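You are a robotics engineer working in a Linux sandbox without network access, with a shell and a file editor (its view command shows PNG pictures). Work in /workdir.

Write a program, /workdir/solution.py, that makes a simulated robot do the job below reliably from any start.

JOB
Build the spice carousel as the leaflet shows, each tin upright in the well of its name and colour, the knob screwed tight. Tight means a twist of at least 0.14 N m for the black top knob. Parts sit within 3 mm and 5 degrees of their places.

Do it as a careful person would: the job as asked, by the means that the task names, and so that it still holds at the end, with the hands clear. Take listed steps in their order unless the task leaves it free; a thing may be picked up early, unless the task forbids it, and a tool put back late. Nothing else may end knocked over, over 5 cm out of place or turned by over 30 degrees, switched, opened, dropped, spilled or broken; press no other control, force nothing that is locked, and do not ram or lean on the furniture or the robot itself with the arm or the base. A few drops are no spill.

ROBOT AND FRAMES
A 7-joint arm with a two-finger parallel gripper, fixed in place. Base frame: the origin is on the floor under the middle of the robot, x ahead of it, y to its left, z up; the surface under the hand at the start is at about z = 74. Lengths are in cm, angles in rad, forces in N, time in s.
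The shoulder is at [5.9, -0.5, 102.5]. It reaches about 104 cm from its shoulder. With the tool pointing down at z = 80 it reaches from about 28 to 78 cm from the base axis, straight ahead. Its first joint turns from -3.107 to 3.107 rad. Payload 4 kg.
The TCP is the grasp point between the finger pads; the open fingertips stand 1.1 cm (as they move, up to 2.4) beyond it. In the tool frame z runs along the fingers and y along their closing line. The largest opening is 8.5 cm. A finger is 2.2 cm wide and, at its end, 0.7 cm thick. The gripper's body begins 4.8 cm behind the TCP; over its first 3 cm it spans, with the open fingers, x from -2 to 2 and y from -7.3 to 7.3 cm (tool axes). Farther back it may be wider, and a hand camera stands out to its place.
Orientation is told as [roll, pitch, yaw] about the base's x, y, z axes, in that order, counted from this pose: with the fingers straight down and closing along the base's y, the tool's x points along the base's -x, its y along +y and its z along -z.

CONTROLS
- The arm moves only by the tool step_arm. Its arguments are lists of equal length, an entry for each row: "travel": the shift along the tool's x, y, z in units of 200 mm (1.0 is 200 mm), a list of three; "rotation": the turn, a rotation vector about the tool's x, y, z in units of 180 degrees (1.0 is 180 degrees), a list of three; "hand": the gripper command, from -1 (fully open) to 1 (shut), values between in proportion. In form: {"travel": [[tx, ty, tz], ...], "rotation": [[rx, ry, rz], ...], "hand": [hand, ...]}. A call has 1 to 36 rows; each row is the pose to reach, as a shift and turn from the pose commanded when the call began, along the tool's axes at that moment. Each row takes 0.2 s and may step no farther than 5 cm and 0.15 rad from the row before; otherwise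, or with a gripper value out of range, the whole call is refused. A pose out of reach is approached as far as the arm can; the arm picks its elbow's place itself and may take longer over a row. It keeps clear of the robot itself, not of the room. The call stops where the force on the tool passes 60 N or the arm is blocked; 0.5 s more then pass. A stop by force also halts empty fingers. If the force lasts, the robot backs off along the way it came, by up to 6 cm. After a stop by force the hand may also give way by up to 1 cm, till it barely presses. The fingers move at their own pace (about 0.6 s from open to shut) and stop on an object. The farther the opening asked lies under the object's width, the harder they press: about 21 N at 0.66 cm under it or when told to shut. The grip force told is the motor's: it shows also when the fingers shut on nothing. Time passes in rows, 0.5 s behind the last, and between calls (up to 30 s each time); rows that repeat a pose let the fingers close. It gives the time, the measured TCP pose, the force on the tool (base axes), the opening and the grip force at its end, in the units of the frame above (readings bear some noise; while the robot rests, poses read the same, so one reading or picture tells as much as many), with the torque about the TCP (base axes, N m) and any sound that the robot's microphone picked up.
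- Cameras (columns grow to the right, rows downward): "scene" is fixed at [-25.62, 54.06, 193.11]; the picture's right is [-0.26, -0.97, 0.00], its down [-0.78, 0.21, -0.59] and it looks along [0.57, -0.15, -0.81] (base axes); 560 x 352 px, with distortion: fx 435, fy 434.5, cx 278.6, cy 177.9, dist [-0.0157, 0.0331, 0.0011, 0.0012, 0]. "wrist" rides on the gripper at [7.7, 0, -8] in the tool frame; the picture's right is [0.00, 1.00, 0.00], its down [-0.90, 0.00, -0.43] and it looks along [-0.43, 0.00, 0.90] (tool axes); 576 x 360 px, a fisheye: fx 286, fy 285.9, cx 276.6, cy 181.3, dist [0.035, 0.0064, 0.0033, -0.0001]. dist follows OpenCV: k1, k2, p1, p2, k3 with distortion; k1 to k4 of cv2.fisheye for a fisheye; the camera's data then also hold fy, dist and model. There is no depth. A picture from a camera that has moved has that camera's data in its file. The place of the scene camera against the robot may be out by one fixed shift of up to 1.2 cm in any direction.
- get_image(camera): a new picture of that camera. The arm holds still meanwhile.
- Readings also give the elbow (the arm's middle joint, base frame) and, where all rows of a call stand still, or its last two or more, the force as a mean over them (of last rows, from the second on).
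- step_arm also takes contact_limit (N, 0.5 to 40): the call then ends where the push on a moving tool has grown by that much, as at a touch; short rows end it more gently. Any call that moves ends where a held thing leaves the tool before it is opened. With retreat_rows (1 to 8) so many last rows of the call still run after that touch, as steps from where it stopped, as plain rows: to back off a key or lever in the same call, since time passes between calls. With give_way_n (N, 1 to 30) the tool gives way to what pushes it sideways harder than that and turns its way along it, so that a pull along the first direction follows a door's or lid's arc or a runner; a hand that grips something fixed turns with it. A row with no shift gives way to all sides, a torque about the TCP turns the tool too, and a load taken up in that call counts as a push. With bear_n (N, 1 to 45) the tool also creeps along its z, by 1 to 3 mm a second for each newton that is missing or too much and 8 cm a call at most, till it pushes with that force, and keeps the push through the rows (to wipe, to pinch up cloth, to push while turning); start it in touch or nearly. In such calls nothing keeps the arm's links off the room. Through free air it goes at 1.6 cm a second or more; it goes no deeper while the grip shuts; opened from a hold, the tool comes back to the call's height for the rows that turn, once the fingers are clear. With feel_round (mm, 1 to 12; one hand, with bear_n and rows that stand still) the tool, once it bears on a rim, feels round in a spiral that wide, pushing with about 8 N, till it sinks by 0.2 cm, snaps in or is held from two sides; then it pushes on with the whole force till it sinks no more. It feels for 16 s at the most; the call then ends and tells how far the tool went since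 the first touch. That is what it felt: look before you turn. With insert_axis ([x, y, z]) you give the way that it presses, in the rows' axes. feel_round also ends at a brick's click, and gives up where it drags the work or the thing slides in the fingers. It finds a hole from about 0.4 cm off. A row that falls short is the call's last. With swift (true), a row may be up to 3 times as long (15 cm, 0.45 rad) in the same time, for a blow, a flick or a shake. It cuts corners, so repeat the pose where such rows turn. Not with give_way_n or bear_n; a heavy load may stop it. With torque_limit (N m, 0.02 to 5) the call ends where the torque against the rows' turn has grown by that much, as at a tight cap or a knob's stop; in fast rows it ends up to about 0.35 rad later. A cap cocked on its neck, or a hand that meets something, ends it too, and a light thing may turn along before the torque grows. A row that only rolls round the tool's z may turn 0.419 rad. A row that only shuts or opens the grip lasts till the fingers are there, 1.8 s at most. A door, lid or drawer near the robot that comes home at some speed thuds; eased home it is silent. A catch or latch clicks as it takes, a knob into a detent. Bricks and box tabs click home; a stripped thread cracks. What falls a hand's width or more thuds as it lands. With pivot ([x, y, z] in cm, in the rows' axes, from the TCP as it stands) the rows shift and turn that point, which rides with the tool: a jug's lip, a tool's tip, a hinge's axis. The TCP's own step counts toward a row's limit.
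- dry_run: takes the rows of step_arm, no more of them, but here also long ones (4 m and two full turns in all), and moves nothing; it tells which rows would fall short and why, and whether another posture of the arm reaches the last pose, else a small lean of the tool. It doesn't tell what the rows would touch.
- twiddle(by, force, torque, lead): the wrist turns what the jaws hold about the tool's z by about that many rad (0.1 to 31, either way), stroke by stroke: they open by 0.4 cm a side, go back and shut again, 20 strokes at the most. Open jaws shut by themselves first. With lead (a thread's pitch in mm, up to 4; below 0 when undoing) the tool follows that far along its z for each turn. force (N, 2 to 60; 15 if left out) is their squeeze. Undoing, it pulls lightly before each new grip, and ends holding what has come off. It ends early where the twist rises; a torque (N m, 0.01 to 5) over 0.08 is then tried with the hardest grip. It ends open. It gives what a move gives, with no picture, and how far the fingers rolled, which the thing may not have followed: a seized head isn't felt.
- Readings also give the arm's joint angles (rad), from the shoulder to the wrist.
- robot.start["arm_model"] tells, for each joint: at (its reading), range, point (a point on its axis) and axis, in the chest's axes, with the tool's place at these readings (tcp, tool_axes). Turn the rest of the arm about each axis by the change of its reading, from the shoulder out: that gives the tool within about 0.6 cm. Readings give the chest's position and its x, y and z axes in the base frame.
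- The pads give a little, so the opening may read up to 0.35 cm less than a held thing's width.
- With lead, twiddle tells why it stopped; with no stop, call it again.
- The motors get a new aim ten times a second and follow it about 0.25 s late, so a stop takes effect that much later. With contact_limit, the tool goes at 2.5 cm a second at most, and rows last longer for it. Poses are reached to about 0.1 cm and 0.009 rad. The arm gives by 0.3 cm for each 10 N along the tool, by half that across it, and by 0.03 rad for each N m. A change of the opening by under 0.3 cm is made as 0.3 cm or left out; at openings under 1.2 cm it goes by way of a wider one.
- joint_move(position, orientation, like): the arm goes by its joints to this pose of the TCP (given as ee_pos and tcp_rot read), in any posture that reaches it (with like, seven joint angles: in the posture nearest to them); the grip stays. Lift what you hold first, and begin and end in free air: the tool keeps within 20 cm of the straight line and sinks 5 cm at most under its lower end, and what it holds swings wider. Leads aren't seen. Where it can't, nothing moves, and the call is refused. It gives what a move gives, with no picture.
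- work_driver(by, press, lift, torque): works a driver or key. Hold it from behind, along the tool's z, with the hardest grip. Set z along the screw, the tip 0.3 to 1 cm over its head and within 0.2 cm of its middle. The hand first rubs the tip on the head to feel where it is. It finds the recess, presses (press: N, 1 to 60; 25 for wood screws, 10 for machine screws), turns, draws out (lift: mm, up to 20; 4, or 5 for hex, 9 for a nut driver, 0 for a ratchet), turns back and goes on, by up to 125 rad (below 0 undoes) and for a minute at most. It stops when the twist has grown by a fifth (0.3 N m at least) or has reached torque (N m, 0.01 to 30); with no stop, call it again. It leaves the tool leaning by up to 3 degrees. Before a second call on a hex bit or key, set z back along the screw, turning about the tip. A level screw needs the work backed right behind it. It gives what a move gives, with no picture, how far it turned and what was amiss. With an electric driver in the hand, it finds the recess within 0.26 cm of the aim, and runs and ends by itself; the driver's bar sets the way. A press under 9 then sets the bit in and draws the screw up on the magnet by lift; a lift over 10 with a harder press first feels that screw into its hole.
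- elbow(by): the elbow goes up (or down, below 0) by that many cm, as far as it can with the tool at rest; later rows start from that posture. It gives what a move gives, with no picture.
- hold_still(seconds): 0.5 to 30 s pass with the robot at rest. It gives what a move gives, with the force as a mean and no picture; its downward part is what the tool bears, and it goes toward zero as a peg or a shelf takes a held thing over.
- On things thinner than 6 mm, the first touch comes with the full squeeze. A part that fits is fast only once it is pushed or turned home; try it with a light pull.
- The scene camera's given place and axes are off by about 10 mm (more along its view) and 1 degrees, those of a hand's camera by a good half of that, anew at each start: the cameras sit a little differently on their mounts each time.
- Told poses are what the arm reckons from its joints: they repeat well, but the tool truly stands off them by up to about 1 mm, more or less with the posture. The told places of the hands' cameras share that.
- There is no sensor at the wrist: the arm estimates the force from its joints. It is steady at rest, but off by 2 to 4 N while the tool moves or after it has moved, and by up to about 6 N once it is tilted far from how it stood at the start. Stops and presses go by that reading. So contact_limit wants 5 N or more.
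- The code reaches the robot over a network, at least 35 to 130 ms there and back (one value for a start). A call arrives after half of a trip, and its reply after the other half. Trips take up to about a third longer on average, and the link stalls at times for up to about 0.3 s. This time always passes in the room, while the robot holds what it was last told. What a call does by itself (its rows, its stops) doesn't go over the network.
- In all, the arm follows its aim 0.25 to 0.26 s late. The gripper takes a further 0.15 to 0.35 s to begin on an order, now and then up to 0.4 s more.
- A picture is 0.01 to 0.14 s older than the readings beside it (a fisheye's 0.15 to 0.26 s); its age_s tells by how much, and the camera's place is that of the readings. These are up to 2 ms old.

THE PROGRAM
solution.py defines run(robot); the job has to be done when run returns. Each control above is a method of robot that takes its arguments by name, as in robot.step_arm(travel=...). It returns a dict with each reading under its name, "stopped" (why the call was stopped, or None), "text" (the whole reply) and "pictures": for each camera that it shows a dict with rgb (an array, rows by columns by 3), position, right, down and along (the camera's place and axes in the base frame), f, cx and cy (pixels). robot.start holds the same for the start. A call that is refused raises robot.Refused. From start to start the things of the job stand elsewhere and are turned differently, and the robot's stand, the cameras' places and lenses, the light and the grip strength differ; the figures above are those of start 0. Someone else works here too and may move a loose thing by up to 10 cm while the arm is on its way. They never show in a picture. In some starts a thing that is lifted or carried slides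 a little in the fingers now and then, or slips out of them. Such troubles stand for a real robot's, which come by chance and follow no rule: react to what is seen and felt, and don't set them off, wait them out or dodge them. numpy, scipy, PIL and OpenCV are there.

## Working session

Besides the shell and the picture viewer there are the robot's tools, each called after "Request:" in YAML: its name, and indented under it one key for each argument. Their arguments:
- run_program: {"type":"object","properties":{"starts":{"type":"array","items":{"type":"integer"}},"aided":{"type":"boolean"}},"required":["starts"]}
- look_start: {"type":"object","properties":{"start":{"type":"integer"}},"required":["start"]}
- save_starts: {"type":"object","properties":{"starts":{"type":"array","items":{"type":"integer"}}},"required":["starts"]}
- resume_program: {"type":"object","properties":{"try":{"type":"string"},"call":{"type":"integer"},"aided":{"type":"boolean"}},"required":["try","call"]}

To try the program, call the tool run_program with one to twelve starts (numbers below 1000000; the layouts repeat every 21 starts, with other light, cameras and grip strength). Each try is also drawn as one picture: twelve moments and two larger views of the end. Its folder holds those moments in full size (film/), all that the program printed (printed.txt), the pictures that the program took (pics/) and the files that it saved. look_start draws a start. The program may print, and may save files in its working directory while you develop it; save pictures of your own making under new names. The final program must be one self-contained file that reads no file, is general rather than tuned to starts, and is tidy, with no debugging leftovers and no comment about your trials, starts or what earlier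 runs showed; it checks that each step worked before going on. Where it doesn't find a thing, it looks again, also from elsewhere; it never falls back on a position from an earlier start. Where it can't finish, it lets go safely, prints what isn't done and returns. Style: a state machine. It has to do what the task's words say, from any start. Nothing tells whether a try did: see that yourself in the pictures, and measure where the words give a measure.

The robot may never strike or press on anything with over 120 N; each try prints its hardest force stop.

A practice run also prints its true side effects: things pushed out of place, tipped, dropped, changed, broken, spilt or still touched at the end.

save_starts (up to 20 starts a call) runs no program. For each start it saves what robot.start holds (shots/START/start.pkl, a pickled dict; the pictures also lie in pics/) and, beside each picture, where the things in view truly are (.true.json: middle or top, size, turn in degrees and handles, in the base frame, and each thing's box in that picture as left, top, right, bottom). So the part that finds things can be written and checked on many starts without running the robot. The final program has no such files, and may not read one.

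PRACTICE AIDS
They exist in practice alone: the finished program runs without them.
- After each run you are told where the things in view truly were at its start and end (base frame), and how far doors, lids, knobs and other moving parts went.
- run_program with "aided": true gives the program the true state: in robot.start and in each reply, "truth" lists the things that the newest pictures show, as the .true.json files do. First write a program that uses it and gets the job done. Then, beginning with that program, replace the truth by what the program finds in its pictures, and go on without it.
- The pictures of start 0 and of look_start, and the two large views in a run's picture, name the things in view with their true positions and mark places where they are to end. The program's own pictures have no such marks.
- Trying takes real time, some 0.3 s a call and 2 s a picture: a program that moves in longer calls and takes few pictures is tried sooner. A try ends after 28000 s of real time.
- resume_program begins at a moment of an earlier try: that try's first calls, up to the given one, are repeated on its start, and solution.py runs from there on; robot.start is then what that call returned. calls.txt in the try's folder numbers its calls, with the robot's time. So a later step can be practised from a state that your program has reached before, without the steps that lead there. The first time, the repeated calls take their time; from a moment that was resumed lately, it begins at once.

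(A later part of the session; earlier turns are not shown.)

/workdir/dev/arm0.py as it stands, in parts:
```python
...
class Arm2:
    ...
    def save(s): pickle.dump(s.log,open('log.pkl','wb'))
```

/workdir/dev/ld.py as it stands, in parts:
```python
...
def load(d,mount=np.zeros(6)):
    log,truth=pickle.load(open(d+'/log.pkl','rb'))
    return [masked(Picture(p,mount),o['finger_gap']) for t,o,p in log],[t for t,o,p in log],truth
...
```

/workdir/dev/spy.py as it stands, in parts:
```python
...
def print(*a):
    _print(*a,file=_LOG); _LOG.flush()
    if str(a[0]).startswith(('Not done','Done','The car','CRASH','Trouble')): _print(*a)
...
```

View /workdir/runs/039_start420/film.png

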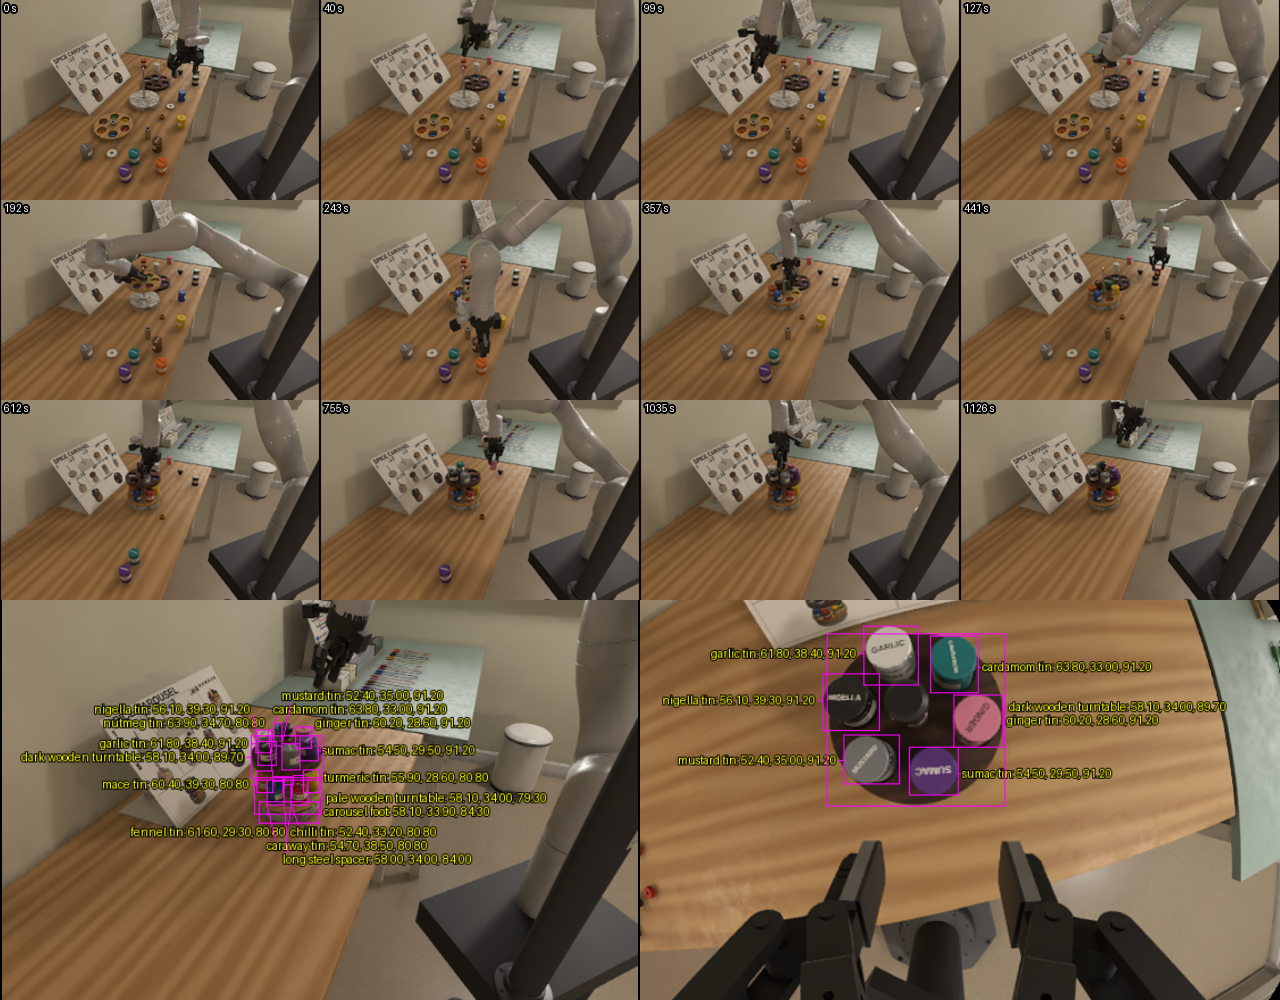

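```bash
cd /workdir; cat > dev/lows.py <<'E'
"""lows.py RUN...: the pictures taken right before a fresh survey, and the last one"""
import sys,glob,json,numpy as np
from PIL import Image
ims=[]
for run in sys.argv[1:]:
    fs=sorted(glob.glob(f'/workdir/runs/{run}/pics/*_wrist.json'))
    z=np.array([json.load(open(f))['position'][2] for f in fs]); high=abs(z-114)<0.6
    for i in range(16,len(fs)-9):
        if not high[i] and high[i+1:i+9].all(): print(run,fs[i-1][-14:],fs[i][-14:],z[i-1:i+1]); ims+=[Image.open(f[:-4]+'png') for f in fs[i-1:i+1]]
W=Image.new('RGB',(1152,360*((len(ims)+1)//2)))
for k,im in enumerate(ims): W.paste(im,(576*(k%2),360*(k//2)))
W.save('/workdir/v/a.png')
E
python3 dev/lows.py 039_start422 039_start424 039_start429; python3 - <<'E'
from PIL import Image
W=Image.new('RGB',(1280,800))
for k,r in enumerate((422,430)): W.paste(Image.open(f'/workdir/runs/039_start{r}/film.png').crop((0,600,1280,1000)),(0,400*k))
W.save('/workdir/v/b.png')
E
```

```text
039_start422 142_wrist.json 146_wrist.json [91.04 87.74]
039_start424 305_wrist.json 309_wrist.json [94.09 87.54]
039_start429 278_wrist.json 282_wrist.json [94.19 90.78]
039_start429 357_wrist.json 361_wrist.json [94.01 87.51]
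```

View /workdir/v/a.png

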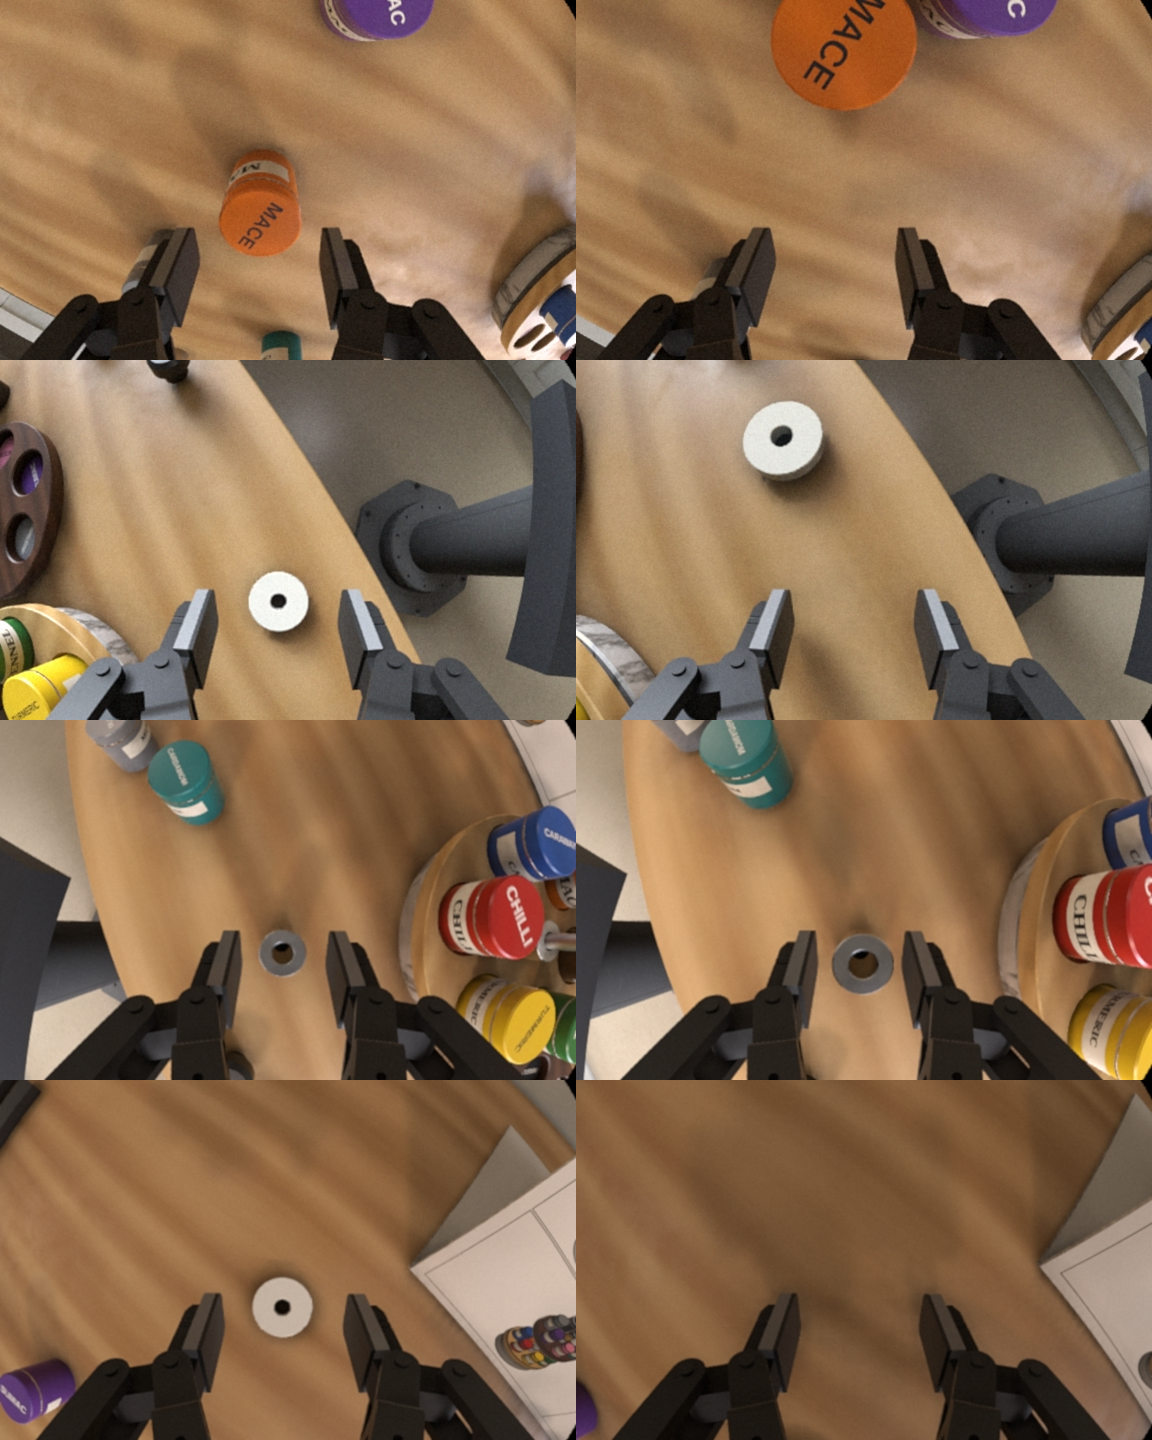

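View /workdir/v/b.png

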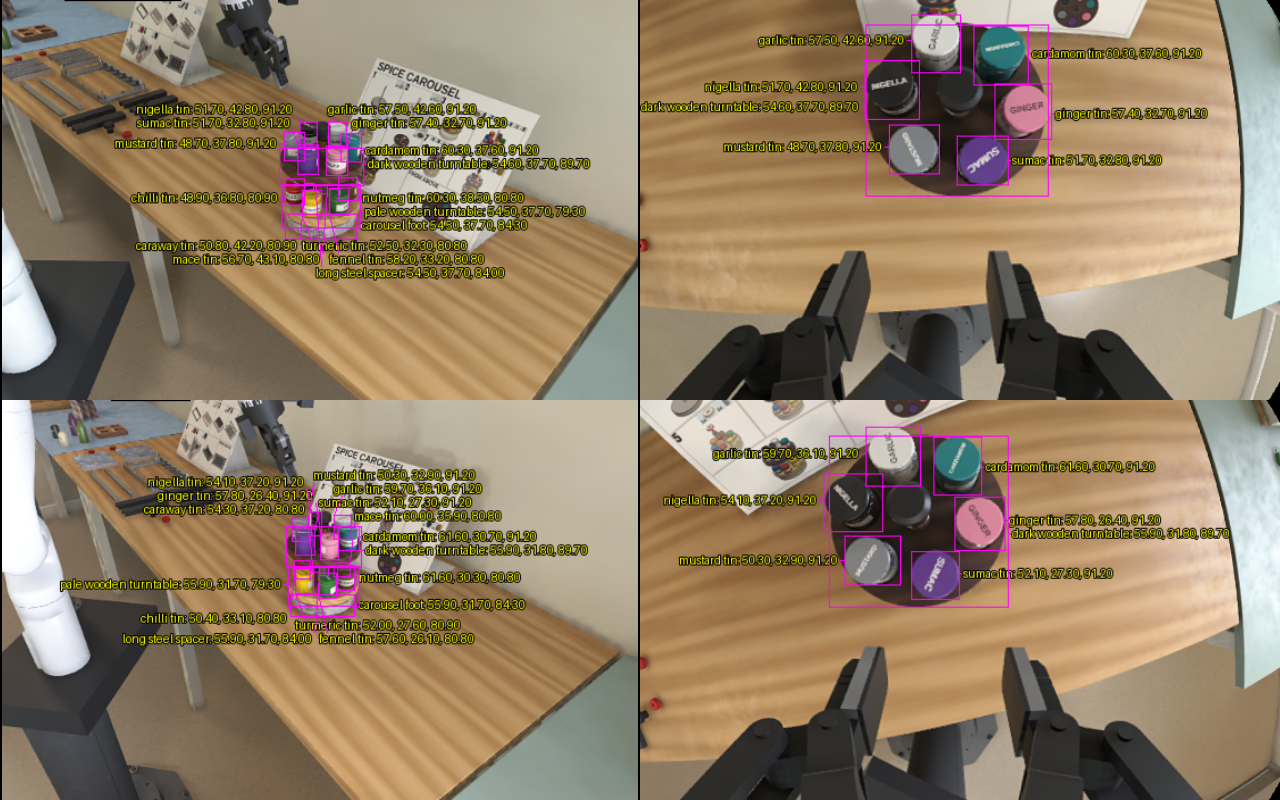

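```bash
cd /workdir
cmp solution.py /tmp/solution_v7.py
```

```text
(no output)
```

Request:
run_program:
  starts: [432,433,434,435,436,437,438,439,440,459,460,453]

```text
start 432: the program ran to its end; ended at 1257 s after 623 calls; force stops 0; side effects: none; picture: runs/040_start432/film.png
truly, at the start (base frame, cm): carousel foot middle [54.3, -2.8, 84.3], turned -97.0 degrees; chilli tin middle [38.6, -14.1, 76.7], turned -144.0 degrees; turmeric tin middle [51.9, 50.1, 76.7], turned -67.0 degrees; fennel tin middle [56.8, -38.5, 76.7], turned 30.0 degrees; nutmeg tin middle [76.6, 30.5, 76.7], turned 146.0 degrees; mace tin middle [49.1, 42.4, 76.7], turned 24.0 degrees; caraway tin middle [48.9, -41.7, 76.7], turned 83.0 degrees; pale wooden turntable middle [52.5, 17.1, 75.8], turned -90.0 degrees; white bearing ring middle [36.1, 25.2, 74.5], turned 56.0 degrees; sumac tin middle [67.6, 35.7, 76.7], turned -175.0 degrees; ginger tin middle [73.2, -40.1, 76.7], turned -140.0 degrees; cardamom tin middle [44.1, 34.1, 76.7], turned -92.0 degrees; garlic tin middle [64.0, -46.8, 76.7], turned 101.0 degrees; nigella tin middle [36.3, -43.5, 76.7], turned -87.0 degrees; mustard tin middle [37.5, 39.6, 76.7], turned 46.0 degrees; dark wooden turntable middle [52.1, -22.8, 75.8], turned -92.0 degrees
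truly, at the end (base frame, cm): carousel foot middle [54.1, -2.7, 84.3], turned -97.0 degrees; chilli tin middle [49.5, 0.6, 80.9], turned -89.0 degrees; turmeric tin middle [48.8, -5.1, 80.9], turned -126.0 degrees; caraway tin middle [54.8, 2.9, 80.8], turned 69.0 degrees; pale wooden turntable middle [54.1, -2.8, 79.3], turned -126.0 degrees; sumac tin middle [49.0, -5.2, 91.3], turned 91.0 degrees; ginger tin middle [53.8, -8.4, 91.2], turned -125.0 degrees; cardamom tin middle [59.0, -5.8, 91.2], turned 162.0 degrees; garlic tin middle [59.3, -0.1, 91.2], turned 138.0 degrees; nigella tin middle [54.5, 3.1, 91.2], turned -33.0 degrees; mustard tin middle [49.4, 0.5, 91.2], turned -5.0 degrees; dark wooden turntable middle [54.1, -2.7, 89.7], turned -63.0 degrees; brass collar middle [54.1, -2.7, 92.5], turned 60.0 degrees; black top knob middle [54.1, -2.7, 95.3], turned 53.0 degrees; carousel leaflet middle [81.3, -12.2, 87.3], turned -88.0 degrees
Trouble in grasp: stopped in lifting: stopped in row 7: the held thing left the tool; the commanded pose is now the measured one.
Trouble in grasp: stopped in lifting: stopped in row 5: the held thing left the tool; the commanded pose is now the measured one.
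The carousel is built.

start 433: the program ran to its end; ended at 1083 s after 563 calls; force stops 0; side effects: none; picture: runs/040_start433/film.png
truly, at the start (base frame, cm): carousel foot middle [54.7, 21.9, 84.3], turned -42.0 degrees; chilli tin middle [45.7, 7.0, 76.7], turned 11.0 degrees; turmeric tin middle [25.5, 30.8, 76.7], turned -129.0 degrees; fennel tin middle [76.1, -18.9, 76.7], turned -139.0 degrees; nutmeg tin middle [6.3, 47.1, 76.7], turned -141.0 degrees; mace tin middle [17.8, 53.0, 76.7], turned -135.0 degrees; caraway tin middle [79.8, -13.3, 76.7], turned 8.0 degrees; pale wooden turntable middle [36.9, 39.2, 75.8], turned -45.0 degrees; white bearing ring middle [28.0, 23.4, 74.5], turned 21.0 degrees; sumac tin middle [40.4, 58.0, 76.7], turned 53.0 degrees; ginger tin middle [67.2, -8.1, 76.7], turned -154.0 degrees; cardamom tin middle [23.8, 44.5, 76.7], turned 18.0 degrees; garlic tin middle [61.1, -14.0, 76.7], turned -28.0 degrees; nigella tin middle [53.7, -3.9, 76.7], turned 92.0 degrees; mustard tin middle [11.2, 41.4, 76.7], turned 7.0 degrees; dark wooden turntable middle [72.2, 8.5, 75.8], turned -125.0 degrees
truly, at the end (base frame, cm): carousel foot middle [54.7, 21.9, 84.3], turned -43.0 degrees; chilli tin middle [49.0, 22.7, 80.8], turned 44.0 degrees; turmeric tin middle [51.2, 17.3, 80.8], turned -168.0 degrees; mace tin middle [58.3, 26.6, 80.8], turned 164.0 degrees; caraway tin middle [52.5, 27.3, 80.8], turned -36.0 degrees; pale wooden turntable middle [54.8, 21.9, 79.3], turned -97.0 degrees; sumac tin middle [49.0, 22.6, 91.2], turned 74.0 degrees; ginger tin middle [51.4, 17.3, 91.2], turned -125.0 degrees; cardamom tin middle [57.1, 16.6, 91.2], turned -35.0 degrees; garlic tin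 middle [60.5, 21.4, 91.2], turned -51.0 degrees; nigella tin middle [58.1, 26.7, 91.2], turned 121.0 degrees; mustard tin middle [52.3, 27.2, 91.2], turned -1.0 degrees; dark wooden turntable middle [54.8, 22.0, 89.7], turned -96.0 degrees; long steel spacer middle [54.7, 22.0, 84.0], turned 26.0 degrees; brass collar middle [54.7, 21.9, 92.5], turned 178.0 degrees; black top knob middle [54.7, 21.9, 95.3], turned -72.0 degrees
Trouble in grasp: stopped in lifting: stopped in row 7: the held thing left the tool; the commanded pose is now the measured one.
The carousel is built.

start 434: the program ran to its end; ended at 1571 s after 856 calls; force stops 0; side effects: none; picture: runs/040_start434/film.png
truly, at the start (base frame, cm): carousel foot middle [53.9, 15.8, 84.3], turned -56.0 degrees; chilli tin middle [72.8, -17.8, 76.7], turned 132.0 degrees; turmeric tin middle [15.3, 33.5, 76.7], turned 137.0 degrees; fennel tin middle [58.0, -9.6, 76.7], turned 149.0 degrees; nutmeg tin middle [41.6, 56.0, 76.7], turned 101.0 degrees; mace tin middle [34.7, 16.0, 76.7], turned 30.0 degrees; caraway tin middle [75.4, -24.1, 76.7], turned 150.0 degrees; pale wooden turntable middle [43.8, 33.9, 75.8], turned -45.0 degrees; white bearing ring middle [19.0, 40.8, 74.5], turned 97.0 degrees; sumac tin middle [21.9, 48.3, 76.7], turned 159.0 degrees; ginger tin middle [85.7, -13.0, 76.7], turned -163.0 degrees; cardamom tin middle [28.6, 27.5, 76.7], turned -62.0 degrees; garlic tin middle [52.2, -4.1, 76.7], turned 97.0 degrees; nigella tin middle [57.6, -0.4, 76.7], turned 133.0 degrees; mustard tin middle [35.7, 49.2, 76.7], turned 159.0 degrees; dark wooden turntable middle [73.7, 1.8, 75.8], turned -49.0 degrees
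truly, at the end (base frame, cm): carousel foot middle [54.1, 16.1, 84.3], turned -56.0 degrees; chilli tin middle [50.1, 11.9, 80.8], turned 134.0 degrees; turmeric tin middle [55.8, 10.6, 80.8], turned 138.0 degrees; fennel tin middle [59.8, 14.8, 80.8], turned 114.0 degrees; pale wooden turntable middle [54.1, 16.1, 79.3], turned -44.0 degrees; sumac tin middle [50.0, 12.1, 91.2], turned 58.0 degrees; ginger tin middle [55.5, 10.6, 91.2], turned -140.0 degrees; cardamom tin middle [59.6, 14.6, 91.2], turned -151.0 degrees; garlic tin middle [58.1, 20.2, 91.2], turned 162.0 degrees; nigella tin middle [52.6, 21.7, 91.2], turned 148.0 degrees; mustard tin middle [48.4, 17.7, 91.2], turned 120.0 degrees; dark wooden turntable middle [54.1, 16.1, 89.7], turned -45.0 degrees; brass collar middle [54.0, 16.1, 92.5], turned -115.0 degrees; black top knob middle [54.1, 16.1, 95.3], turned -14.0 degrees
Trouble in carry: stopped on the way: the held thing left the tool; the commanded pose is now the measured one.
Trouble in reach: the sleeve is not where it should be.
Trouble in grasp: the hand met something on the way down.
Trouble in survey: not found: sleeve.
Trouble in carry: stopped on the way: the held thing left the tool; the commanded pose is now the measured one.
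Trouble in grasp: stopped in lifting: stopped in row 5: the held thing left the tool; the commanded pose is now the measured one.
The carousel is built.

start 435: the program ran to its end; ended at 1094 s after 543 calls; force stops 0; side effects: none; picture: runs/040_start435/film.png
truly, at the start (base frame, cm): carousel foot middle [64.1, 20.9, 84.3], turned 176.0 degrees; chilli tin middle [53.6, -0.8, 76.7], turned 39.0 degrees; turmeric tin middle [57.2, 41.9, 76.7], turned 6.0 degrees; fennel tin middle [53.8, -9.1, 76.7], turned 169.0 degrees; nutmeg tin middle [50.6, 52.0, 76.7], turned 60.0 degrees; mace tin middle [62.5, 61.5, 76.7], turned 106.0 degrees; caraway tin middle [44.4, -12.9, 76.7], turned 130.0 degrees; pale wooden turntable middle [71.3, 40.8, 75.8], turned -92.0 degrees; white bearing ring middle [48.5, 22.9, 74.5], turned 48.0 degrees; sumac tin middle [47.3, 63.3, 76.7], turned -139.0 degrees; ginger tin middle [60.2, -23.1, 76.7], turned -126.0 degrees; cardamom tin middle [75.0, 59.8, 76.7], turned -99.0 degrees; garlic tin middle [68.6, -25.5, 76.7], turned -140.0 degrees; nigella tin middle [53.1, -21.6, 76.7], turned -136.0 degrees; mustard tin middle [56.8, 73.4, 76.7], turned -23.0 degrees; dark wooden turntable middle [71.8, 1.5, 75.8], turned 176.0 degrees
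truly, at the end (base frame, cm): carousel foot middle [64.1, 20.9, 84.3], turned 176.0 degrees; chilli tin middle [58.7, 23.1, 80.8], turned 76.0 degrees; turmeric tin middle [59.4, 17.5, 80.8], turned -25.0 degrees; nutmeg tin middle [69.5, 18.7, 80.8], turned -45.0 degrees; mace tin middle [68.7, 24.4, 80.8], turned 1.0 degrees; caraway tin middle [63.3, 26.7, 80.8], turned -154.0 degrees; pale wooden turntable middle [64.1, 20.9, 79.3], turned -113.0 degrees; sumac tin middle [62.8, 26.6, 91.2], turned -176.0 degrees; ginger tin middle [58.6, 22.7, 91.2], turned -156.0 degrees; cardamom tin middle [59.8, 17.1, 91.2], turned 140.0 degrees; garlic tin middle [65.2, 15.3, 91.2], turned -106.0 degrees; nigella tin middle [69.5, 19.1, 91.2], turned -157.0 degrees; mustard tin middle [68.3, 24.9, 91.2], turned -137.0 degrees; dark wooden turntable middle [64.1, 20.9, 89.7], turned -168.0 degrees; long steel spacer middle [64.1, 21.0, 84.0], turned 85.0 degrees; brass collar middle [64.1, 20.9, 92.5], turned 129.0 degrees
The carousel is built.

start 436: the program ran to its end; ended at 1117 s after 555 calls; force stops 0; side effects: none; picture: runs/040_start436/film.png
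truly, at the start (base frame, cm): carousel foot middle [55.7, 40.2, 84.3], turned -37.0 degrees; chilli tin middle [53.9, 7.8, 76.7], turned 64.0 degrees; turmeric tin middle [39.2, 76.6, 76.7], turned -76.0 degrees; fennel tin middle [75.0, -8.2, 76.7], turned -24.0 degrees; nutmeg tin middle [31.1, 35.3, 76.7], turned -166.0 degrees; mace tin middle [18.7, 55.8, 76.7], turned 4.0 degrees; caraway tin middle [81.0, 11.6, 76.7], turned 132.0 degrees; pale wooden turntable middle [40.3, 53.4, 75.8], turned 139.0 degrees; white bearing ring middle [38.0, 26.1, 74.5], turned -19.0 degrees; sumac tin middle [28.2, 67.4, 76.7], turned -15.0 degrees; ginger tin middle [68.8, -1.5, 76.7], turned 179.0 degrees; cardamom tin middle [18.2, 45.3, 76.7], turned -112.0 degrees; garlic tin middle [64.0, 7.1, 76.7], turned 114.0 degrees; nigella tin middle [57.8, 16.2, 76.7], turned 128.0 degrees; mustard tin middle [9.1, 64.5, 76.7], turned -108.0 degrees; dark wooden turntable middle [73.2, 23.4, 75.8], turned -130.0 degrees
truly, at the end (base frame, cm): carousel foot middle [55.7, 40.2, 84.3], turned -37.0 degrees; fennel tin middle [51.9, 44.5, 80.8], turned 80.0 degrees; nutmeg tin middle [50.1, 39.0, 80.8], turned 127.0 degrees; mace tin middle [53.9, 34.7, 80.9], turned -35.0 degrees; pale wooden turntable middle [55.7, 40.2, 79.3], turned 102.0 degrees; sumac tin middle [50.0, 39.6, 91.2], turned 0.0 degrees; ginger tin middle [53.4, 34.9, 91.2], turned -143.0 degrees; cardamom tin middle [59.2, 35.6, 91.2], turned -151.0 degrees; garlic tin middle [61.4, 40.9, 91.2], turned 82.0 degrees; nigella tin middle [58.0, 45.5, 91.2], turned 142.0 degrees; mustard tin middle [52.2, 44.9, 91.2], turned -108.0 degrees; dark wooden turntable middle [55.7, 40.2, 89.7], turned -83.0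 degrees; brass collar middle [55.7, 40.2, 92.5], turned -95.0 degrees; black top knob middle [55.7, 40.2, 95.3], turned 172.0 degrees
Trouble in reach: the caraway is not where it should be.
The carousel is built.

start 437: the program ran to its end; ended at 1254 s after 649 calls; force stops 0; side effects: none; picture: runs/040_start437/film.png
truly, at the start (base frame, cm): carousel foot middle [56.7, 31.6, 84.3], turned -42.0 degrees; chilli tin middle [65.0, 2.5, 76.7], turned -145.0 degrees; turmeric tin middle [13.9, 55.1, 76.7], turned -84.0 degrees; fennel tin middle [55.8, 5.1, 76.7], turned -64.0 degrees; nutmeg tin middle [20.4, 67.0, 76.7], turned 90.0 degrees; mace tin middle [18.6, 45.0, 76.7], turned -173.0 degrees; caraway tin middle [69.5, -2.7, 76.7], turned -160.0 degrees; pale wooden turntable middle [38.6, 43.5, 75.8], turned -56.0 degrees; white bearing ring middle [34.5, 27.8, 74.5], turned -133.0 degrees; sumac tin middle [27.0, 30.1, 76.7], turned -41.0 degrees; ginger tin middle [100.0, 13.9, 76.7], turned 27.0 degrees; cardamom tin middle [20.0, 32.4, 76.7], turned 25.0 degrees; garlic tin middle [49.3, 10.5, 76.7], turned 151.0 degrees; nigella tin middle [82.9, -9.4, 76.7], turned 172.0 degrees; mustard tin middle [30.5, 57.8, 76.7], turned -144.0 degrees; dark wooden turntable middle [71.3, 15.5, 75.8], turned -45.0 degrees
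truly, at the end (base frame, cm): carousel foot middle [56.6, 31.6, 84.3], turned -42.0 degrees; chilli tin middle [50.9, 31.5, 80.8], turned -92.0 degrees; turmeric tin middle [53.8, 26.5, 80.8], turned -129.0 degrees; caraway tin middle [53.6, 36.6, 80.8], turned 74.0 degrees; pale wooden turntable middle [56.7, 31.6, 79.3], turned -90.0 degrees; sumac tin middle [52.9, 27.1, 91.2], turned -123.0 degrees; ginger tin middle [58.7, 26.1, 91.2], turned 87.0 degrees; cardamom tin middle [62.3, 30.6, 91.2], turned -57.0 degrees; garlic tin middle [60.3, 36.0, 91.2], turned 161.0 degrees; nigella tin middle [54.6, 36.9, 91.2], turned -144.0 degrees; mustard tin middle [51.0, 32.5, 91.2], turned 176.0 degrees; dark wooden turntable middle [56.7, 31.6, 89.7], turned -39.0 degrees; brass collar middle [56.6, 31.5, 92.5], turned 98.0 degrees; black top knob middle [56.6, 31.6, 95.3], turned 133.0 degrees; carousel leaflet middle [77.0, 44.0, 87.3], turned -38.0 degrees
Trouble in grasp: stopped in lifting: stopped in row 6: the held thing left the tool; the commanded pose is now the measured one.
Trouble in reach: the turmeric is not where it should be.
The carousel is built.

start 438: the program ran to its end; ended at 1412 s after 719 calls; force stops 0; side effects: none; picture: runs/040_start438/film.png
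truly, at the start (base frame, cm): carousel foot middle [68.0, 23.2, 84.3], turned -50.0 degrees; chilli tin middle [80.4, -20.1, 76.7], turned -173.0 degrees; turmeric tin middle [37.2, 50.7, 76.7], turned -168.0 degrees; fennel tin middle [59.2, 12.4, 76.7], turned -72.0 degrees; nutmeg tin middle [43.7, 31.0, 76.7], turned -30.0 degrees; mace tin middle [40.6, 41.6, 76.7], turned -160.0 degrees; caraway tin middle [88.2, -23.7, 76.7], turned 51.0 degrees; pale wooden turntable middle [55.9, 38.0, 75.8], turned -46.0 degrees; white bearing ring middle [49.9, 17.6, 74.5], turned -62.0 degrees; sumac tin middle [24.6, 46.7, 76.7], turned -118.0 degrees; ginger tin middle [91.7, -13.2, 76.7], turned 64.0 degrees; cardamom tin middle [31.5, 59.9, 76.7], turned 4.0 degrees; garlic tin middle [60.1, -1.4, 76.7], turned -157.0 degrees; nigella tin middle [74.9, -5.0, 76.7], turned 105.0 degrees; mustard tin middle [47.1, 54.9, 76.7], turned 152.0 degrees; dark wooden turntable middle [87.5, 6.2, 75.8], turned -15.0 degrees
truly, at the end (base frame, cm): carousel foot middle [65.8, 21.7, 84.3], turned -49.0 degrees; chilli tin middle [62.3, 17.1, 80.8], turned -151.0 degrees; turmeric tin middle [68.0, 16.3, 80.8], turned -153.0 degrees; fennel tin middle [71.7, 20.9, 80.8], turned -153.0 degrees; caraway tin middle [60.2, 22.5, 80.8], turned 61.0 degrees; pale wooden turntable middle [65.9, 21.7, 79.3], turned -38.0 degrees; sumac tin middle [67.1, 16.0, 91.2], turned -171.0 degrees; ginger tin middle [71.3, 19.9, 91.2], turned 72.0 degrees; cardamom tin middle [70.1, 25.5, 91.2], turned -55.0 degrees; garlic tin middle [64.7, 27.3, 91.2], turned -97.0 degrees; nigella tin middle [60.4, 23.4, 91.2], turned 60.0 degrees; mustard tin middle [61.6, 17.8, 91.2], turned 113.0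 degrees; dark wooden turntable middle [65.8, 21.7, 89.7], turned 12.0 degrees; long steel spacer middle [65.8, 21.7, 84.0], turned -115.0 degrees; brass collar middle [65.8, 21.7, 92.5], turned 116.0 degrees; black top knob middle [65.8, 21.7, 95.3], turned 28.0 degrees
Trouble in haul_foot: the foot has not come along.
Trouble in grasp: stopped in lifting: stopped in row 7: the held thing left the tool; the commanded pose is now the measured one.
The carousel is built.

start 439: the program ran to its end; ended at 1190 s after 593 calls; force stops 0; side effects: none; picture: runs/040_start439/film.png
truly, at the start (base frame, cm): carousel foot middle [62.5, 20.0, 84.3], turned -55.0 degrees; chilli tin middle [85.8, -23.0, 76.7], turned 92.0 degrees; turmeric tin middle [25.6, 44.5, 76.7], turned -152.0 degrees; fennel tin middle [58.1, -8.1, 76.7], turned -135.0 degrees; nutmeg tin middle [20.5, 51.6, 76.7], turned -74.0 degrees; mace tin middle [53.5, 9.5, 76.7], turned 159.0 degrees; caraway tin middle [101.9, 3.1, 76.7], turned 38.0 degrees; pale wooden turntable middle [43.3, 37.8, 75.8], turned 85.0 degrees; white bearing ring middle [48.7, 13.5, 74.5], turned 42.0 degrees; sumac tin middle [28.8, 60.4, 76.7], turned -65.0 degrees; ginger tin middle [95.2, -7.4, 76.7], turned 168.0 degrees; cardamom tin middle [20.0, 34.7, 76.7], turned 103.0 degrees; garlic tin middle [65.7, 2.8, 76.7], turned -132.0 degrees; nigella tin middle [78.6, -15.4, 76.7], turned 147.0 degrees; mustard tin middle [30.5, 25.9, 76.7], turned 3.0 degrees; dark wooden turntable middle [82.1, 8.7, 75.8], turned -27.0 degrees
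truly, at the end (base frame, cm): carousel foot middle [62.4, 20.1, 84.3], turned -56.0 degrees; chilli tin middle [64.5, 14.6, 80.8], turned -142.0 degrees; turmeric tin middle [68.2, 19.1, 80.8], turned 95.0 degrees; mace tin middle [56.8, 20.9, 80.9], turned 120.0 degrees; caraway tin middle [58.8, 15.5, 80.8], turned 50.0 degrees; pale wooden turntable middle [62.4, 20.1, 79.3], turned 21.0 degrees; sumac tin middle [57.9, 16.7, 91.2], turned -178.0 degrees; ginger tin middle [63.0, 14.3, 91.2], turned 151.0 degrees; cardamom tin middle [67.7, 17.6, 91.2], turned -25.0 degrees; garlic tin middle [67.1, 23.4, 91.2], turned -118.0 degrees; nigella tin middle [62.0, 25.8, 91.2], turned -177.0 degrees; mustard tin middle [57.3, 22.4, 91.2], turned -35.0 degrees; dark wooden turntable middle [62.5, 20.1, 89.7], turned -54.0 degrees; brass collar middle [62.5, 20.1, 92.5], turned 127.0 degrees; black top knob middle [62.4, 20.1, 95.3], turned -20.0 degrees
Trouble in reach: the mustard is not where it should be.
The carousel is built.

start 440: the program ran to its end; ended at 1040 s after 512 calls; force stops 0; side effects: none; picture: runs/040_start440/film.png
truly, at the start (base frame, cm): carousel foot middle [52.5, 29.5, 84.3], turned -46.0 degrees; chilli tin middle [40.4, 8.2, 76.7], turned 125.0 degrees; turmeric tin middle [17.2, 35.3, 76.7], turned 18.0 degrees; fennel tin middle [69.0, -16.6, 76.7], turned -1.0 degrees; nutmeg tin middle [13.5, 59.0, 76.7], turned 22.0 degrees; mace tin middle [26.5, 58.0, 76.7], turned -176.0 degrees; caraway tin middle [69.6, -7.3, 76.7], turned 160.0 degrees; pale wooden turntable middle [34.8, 38.6, 75.8], turned -44.0 degrees; white bearing ring middle [32.2, 19.5, 74.5], turned 144.0 degrees; sumac tin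 middle [7.9, 38.2, 76.7], turned 142.0 degrees; ginger tin middle [55.2, 1.1, 76.7], turned 18.0 degrees; cardamom tin middle [36.7, 13.5, 76.7], turned 63.0 degrees; garlic tin middle [79.8, -13.6, 76.7], turned 154.0 degrees; nigella tin middle [78.4, -2.7, 76.7], turned -136.0 degrees; mustard tin middle [25.1, 28.9, 76.7], turned 138.0 degrees; dark wooden turntable middle [70.5, 11.7, 75.8], turned -41.0 degrees
truly, at the end (base frame, cm): carousel foot middle [52.5, 29.5, 84.3], turned -47.0 degrees; chilli tin middle [46.7, 29.5, 80.8], turned -160.0 degrees; turmeric tin middle [49.6, 24.5, 80.8], turned -27.0 degrees; mace tin middle [55.4, 34.6, 80.8], turned 139.0 degrees; caraway tin middle [49.5, 34.6, 80.8], turned -109.0 degrees; pale wooden turntable middle [52.5, 29.5, 79.3], turned -90.0 degrees; sumac tin middle [50.1, 24.3, 91.2], turned 44.0 degrees; ginger tin middle [55.9, 24.9, 91.2], turned 48.0 degrees; cardamom tin middle [58.3, 30.1, 91.2], turned 11.0 degrees; garlic tin middle [54.9, 34.8, 91.2], turned -160.0 degrees; nigella tin middle [49.2, 34.3, 91.2], turned -100.0 degrees; mustard tin middle [46.8, 29.0, 91.2], turned 114.0 degrees; dark wooden turntable middle [52.5, 29.6, 89.7], turned -24.0 degrees; long steel spacer middle [52.5, 29.5, 84.0], turned 179.0 degrees; brass collar middle [52.5, 29.5, 92.5], turned 150.0 degrees; black top knob middle [52.5, 29.5, 95.3], turned 87.0 degrees
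The carousel is built.

start 459: the program ran to its end; ended at 1337 s after 730 calls; force stops 0; side effects: none; picture: runs/040_start459/film.png
truly, at the start (base frame, cm): carousel foot middle [68.0, 23.2, 84.3], turned -50.0 degrees; chilli tin middle [80.4, -20.1, 76.7], turned -173.0 degrees; turmeric tin middle [37.2, 50.7, 76.7], turned -168.0 degrees; fennel tin middle [59.2, 12.4, 76.7], turned -72.0 degrees; nutmeg tin middle [43.7, 31.0, 76.7], turned -30.0 degrees; mace tin middle [40.6, 41.6, 76.7], turned -160.0 degrees; caraway tin middle [88.2, -23.7, 76.7], turned 51.0 degrees; pale wooden turntable middle [55.9, 38.0, 75.8], turned -46.0 degrees; white bearing ring middle [49.9, 17.6, 74.5], turned -62.0 degrees; sumac tin middle [24.6, 46.7, 76.7], turned -118.0 degrees; ginger tin middle [91.7, -13.2, 76.7], turned 64.0 degrees; cardamom tin middle [31.5, 59.9, 76.7], turned 4.0 degrees; garlic tin middle [60.1, -1.4, 76.7], turned -157.0 degrees; nigella tin middle [74.9, -5.0, 76.7], turned 105.0 degrees; mustard tin middle [47.1, 54.9, 76.7], turned 152.0 degrees; dark wooden turntable middle [87.5, 6.2, 75.8], turned -15.0 degrees
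truly, at the end (base frame, cm): carousel foot middle [65.6, 22.6, 84.3], turned -52.0 degrees; chilli tin middle [61.6, 18.5, 80.8], turned 172.0 degrees; turmeric tin middle [67.2, 17.0, 80.8], turned -159.0 degrees; mace tin middle [64.1, 28.3, 80.8], turned -144.0 degrees; caraway tin middle [60.1, 24.1, 80.8], turned 112.0 degrees; pale wooden turntable middle [65.7, 22.6, 79.3], turned -45.0 degrees; sumac tin middle [67.0, 17.0, 91.2], turned -108.0 degrees; ginger tin middle [71.1, 21.0, 91.2], turned 169.0 degrees; cardamom tin middle [69.8, 26.6, 91.2], turned -55.0 degrees; garlic tin middle [64.3, 28.2, 91.2], turned -98.0 degrees; nigella tin middle [60.1, 24.1, 91.2], turned 63.0 degrees; mustard tin middle [61.5, 18.6, 91.2], turned 116.0 degrees; dark wooden turntable middle [65.6, 22.6, 89.7], turned 14.0 degrees; brass collar middle [65.6, 22.6, 92.5], turned 116.0 degrees; black top knob middle [65.6, 22.6, 95.3], turned 31.0 degrees
Trouble in grasp: stopped in lifting: stopped in row 5: the held thing left the tool; the commanded pose is now the measured one.
Trouble in grasp: the second ring is not where it should be.
Trouble in grasp: stopped in lifting: stopped in row 7: the held thing left the tool; the commanded pose is now the measured one.
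The carousel is built.

start 460: the program ran to its end; ended at 1054 s after 544 calls; force stops 0; side effects: none; picture: runs/040_start460/film.png
truly, at the start (base frame, cm): carousel foot middle [62.5, 20.0, 84.3], turned -55.0 degrees; chilli tin middle [85.8, -23.0, 76.7], turned 92.0 degrees; turmeric tin middle [25.6, 44.5, 76.7], turned -152.0 degrees; fennel tin middle [58.1, -8.1, 76.7], turned -135.0 degrees; nutmeg tin middle [20.5, 51.6, 76.7], turned -74.0 degrees; mace tin middle [53.5, 9.5, 76.7], turned 159.0 degrees; caraway tin middle [101.9, 3.1, 76.7], turned 38.0 degrees; pale wooden turntable middle [43.3, 37.8, 75.8], turned 85.0 degrees; white bearing ring middle [48.7, 13.5, 74.5], turned 42.0 degrees; sumac tin middle [28.8, 60.4, 76.7], turned -65.0 degrees; ginger tin middle [95.2, -7.4, 76.7], turned 168.0 degrees; cardamom tin middle [20.0, 34.7, 76.7], turned 103.0 degrees; garlic tin middle [65.7, 2.8, 76.7], turned -132.0 degrees; nigella tin middle [78.6, -15.4, 76.7], turned 147.0 degrees; mustard tin middle [30.5, 25.9, 76.7], turned 3.0 degrees; dark wooden turntable middle [82.1, 8.7, 75.8], turned -27.0 degrees
truly, at the end (base frame, cm): carousel foot middle [62.4, 20.0, 84.3], turned -55.0 degrees; chilli tin middle [64.6, 14.5, 80.8], turned -142.0 degrees; fennel tin middle [66.1, 24.6, 80.8], turned -113.0 degrees; nutmeg tin middle [60.3, 25.4, 80.9], turned -75.0 degrees; mace tin middle [56.7, 20.8, 80.9], turned 122.0 degrees; caraway tin middle [58.9, 15.4, 80.8], turned 52.0 degrees; pale wooden turntable middle [62.5, 20.0, 79.3], turned 21.0 degrees; sumac tin middle [57.8, 16.6, 91.2], turned -177.0 degrees; ginger tin middle [63.0, 14.2, 91.2], turned 145.0 degrees; cardamom tin middle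 [67.7, 17.5, 91.2], turned -25.0 degrees; garlic tin middle [67.2, 23.3, 91.2], turned -118.0 degrees; nigella tin middle [62.0, 25.7, 91.2], turned 175.0 degrees; mustard tin middle [57.3, 22.4, 91.2], turned -30.0 degrees; dark wooden turntable middle [62.5, 20.0, 89.7], turned -55.0 degrees; long steel spacer middle [62.4, 20.0, 84.0], turned -65.0 degrees; brass collar middle [62.5, 20.0, 92.5], turned 128.0 degrees
The carousel is built.

start 453: the program ran to its end; ended at 1049 s after 511 calls; force stops 0; side effects: none; picture: runs/040_start453/film.png
truly, at the start (base frame, cm): carousel foot middle [54.3, -2.8, 84.3], turned -96.0 degrees; chilli tin middle [38.6, -14.1, 76.7], turned -144.0 degrees; turmeric tin middle [51.9, 50.2, 76.7], turned -67.0 degrees; fennel tin middle [56.8, -38.5, 76.7], turned 30.0 degrees; nutmeg tin middle [76.6, 30.5, 76.7], turned 146.0 degrees; mace tin middle [49.1, 42.4, 76.7], turned 24.0 degrees; caraway tin middle [48.9, -41.7, 76.7], turned 83.0 degrees; pale wooden turntable middle [52.5, 17.1, 75.8], turned -90.0 degrees; white bearing ring middle [36.1, 25.2, 74.5], turned 56.0 degrees; sumac tin middle [67.6, 35.7, 76.7], turned -175.0 degrees; ginger tin middle [73.2, -40.1, 76.7], turned -140.0 degrees; cardamom tin middle [44.1, 34.1, 76.7], turned -92.0 degrees; garlic tin middle [64.1, -46.8, 76.7], turned 101.0 degrees; nigella tin middle [36.3, -43.5, 76.7], turned -87.0 degrees; mustard tin middle [37.4, 39.6, 76.7], turned 46.0 degrees; dark wooden turntable middle [52.1, -22.8, 75.8], turned -92.0 degrees
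truly, at the end (base frame, cm): carousel foot middle [54.3, -2.8, 84.3], turned -97.0 degrees; chilli tin middle [49.2, 0.0, 80.9], turned -92.0 degrees; turmeric tin middle [49.2, -5.7, 80.8], turned -120.0 degrees; mace tin middle [59.3, 0.0, 80.8], turned -28.0 degrees; caraway tin middle [54.2, 3.1, 80.8], turned -180.0 degrees; pale wooden turntable middle [54.3, -2.8, 79.3], turned -120.0 degrees; sumac tin middle [48.9, -4.8, 91.2], turned 87.0 degrees; ginger tin middle [53.2, -8.5, 91.2], turned -132.0 degrees; cardamom tin middle [58.7, -6.5, 91.2], turned 156.0 degrees; garlic tin middle [59.7, -0.8, 91.2], turned 131.0 degrees; nigella tin middle [55.3, 2.9, 91.2], turned 10.0 degrees; mustard tin middle [49.9, 0.9, 91.2], turned -8.0 degrees; dark wooden turntable middle [54.3, -2.8, 89.7], turned -70.0 degrees; brass collar middle [54.2, -2.8, 92.5], turned 68.0 degrees; black top knob middle [54.3, -2.8, 95.3], turned 44.0 degrees; carousel leaflet middle [81.3, -12.2, 87.3], turned -88.0 degrees
The carousel is built.
```

```bash
cd /workdir && cmp solution.py /tmp/solution_v7.py && echo same && wc -l solution.py && python3 -c "
from PIL import Image
ims=[]
for s in (435,460,434):
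    im=Image.open(f'runs/040_start{s}/film.png'); print(im.size)
    ims.append(im.crop((0,im.size[1]-400,im.size[0],im.size[1])))
W=max(i.size[0] for i in ims); out=Image.new('RGB',(W,1200))
for k,i in enumerate(ims): out.paste(i,(0,400*k))
out.save('/tmp/ends_040.png')
"
```

```text
same
1949 solution.py
(1280, 1000)
(1280, 1000)
(1280, 1000)
```

View /tmp/ends_040.png

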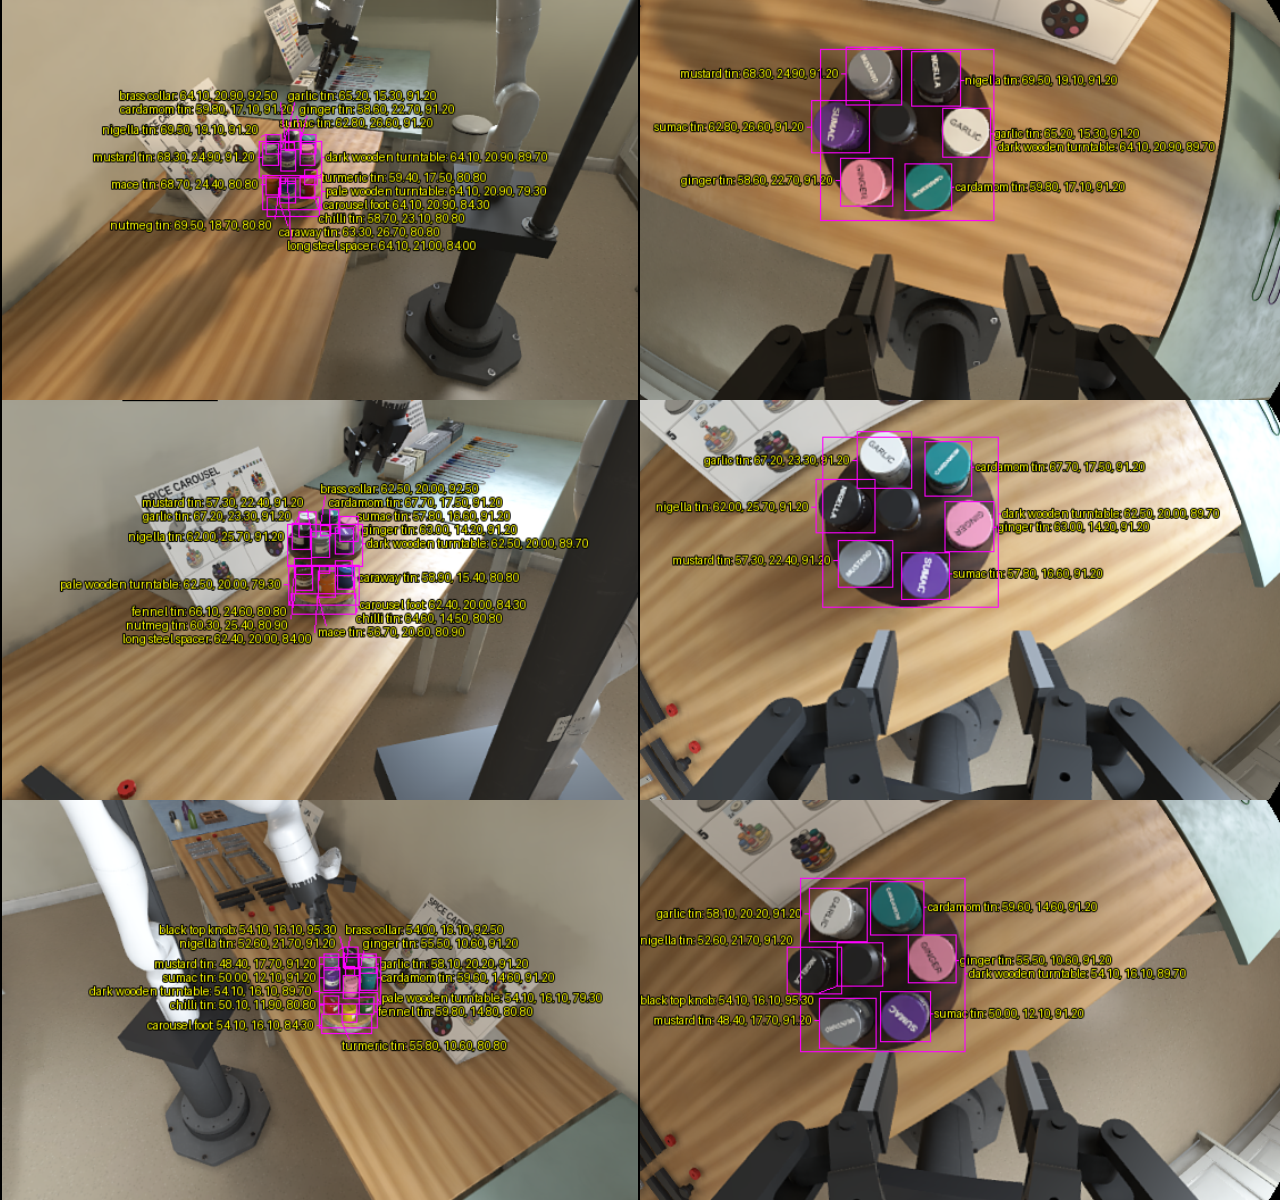

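```bash
cd /workdir && for s in 435 460; do echo "== $s"; cat runs/040_start$s/printed.txt | tail -5; grep -n -i "twiddle" runs/040_start$s/calls.txt | tail -5 | cut -c1-300; done; python3 -m py_compile solution.py && echo compiles; grep -n -E "open\(|pickle|np\.load|imread|truth" solution.py | head
```

```text
== 435
The carousel is built.
526:526 943.5 s twiddle
527:527 1003.5 s twiddle
528:528 1067.8 s twiddle
529:529 1080.3 s twiddle
== 460
The carousel is built.
527:527 901.7 s twiddle
528:528 962.1 s twiddle
529:529 1028.2 s twiddle
530:530 1040.2 s twiddle
compiles
```

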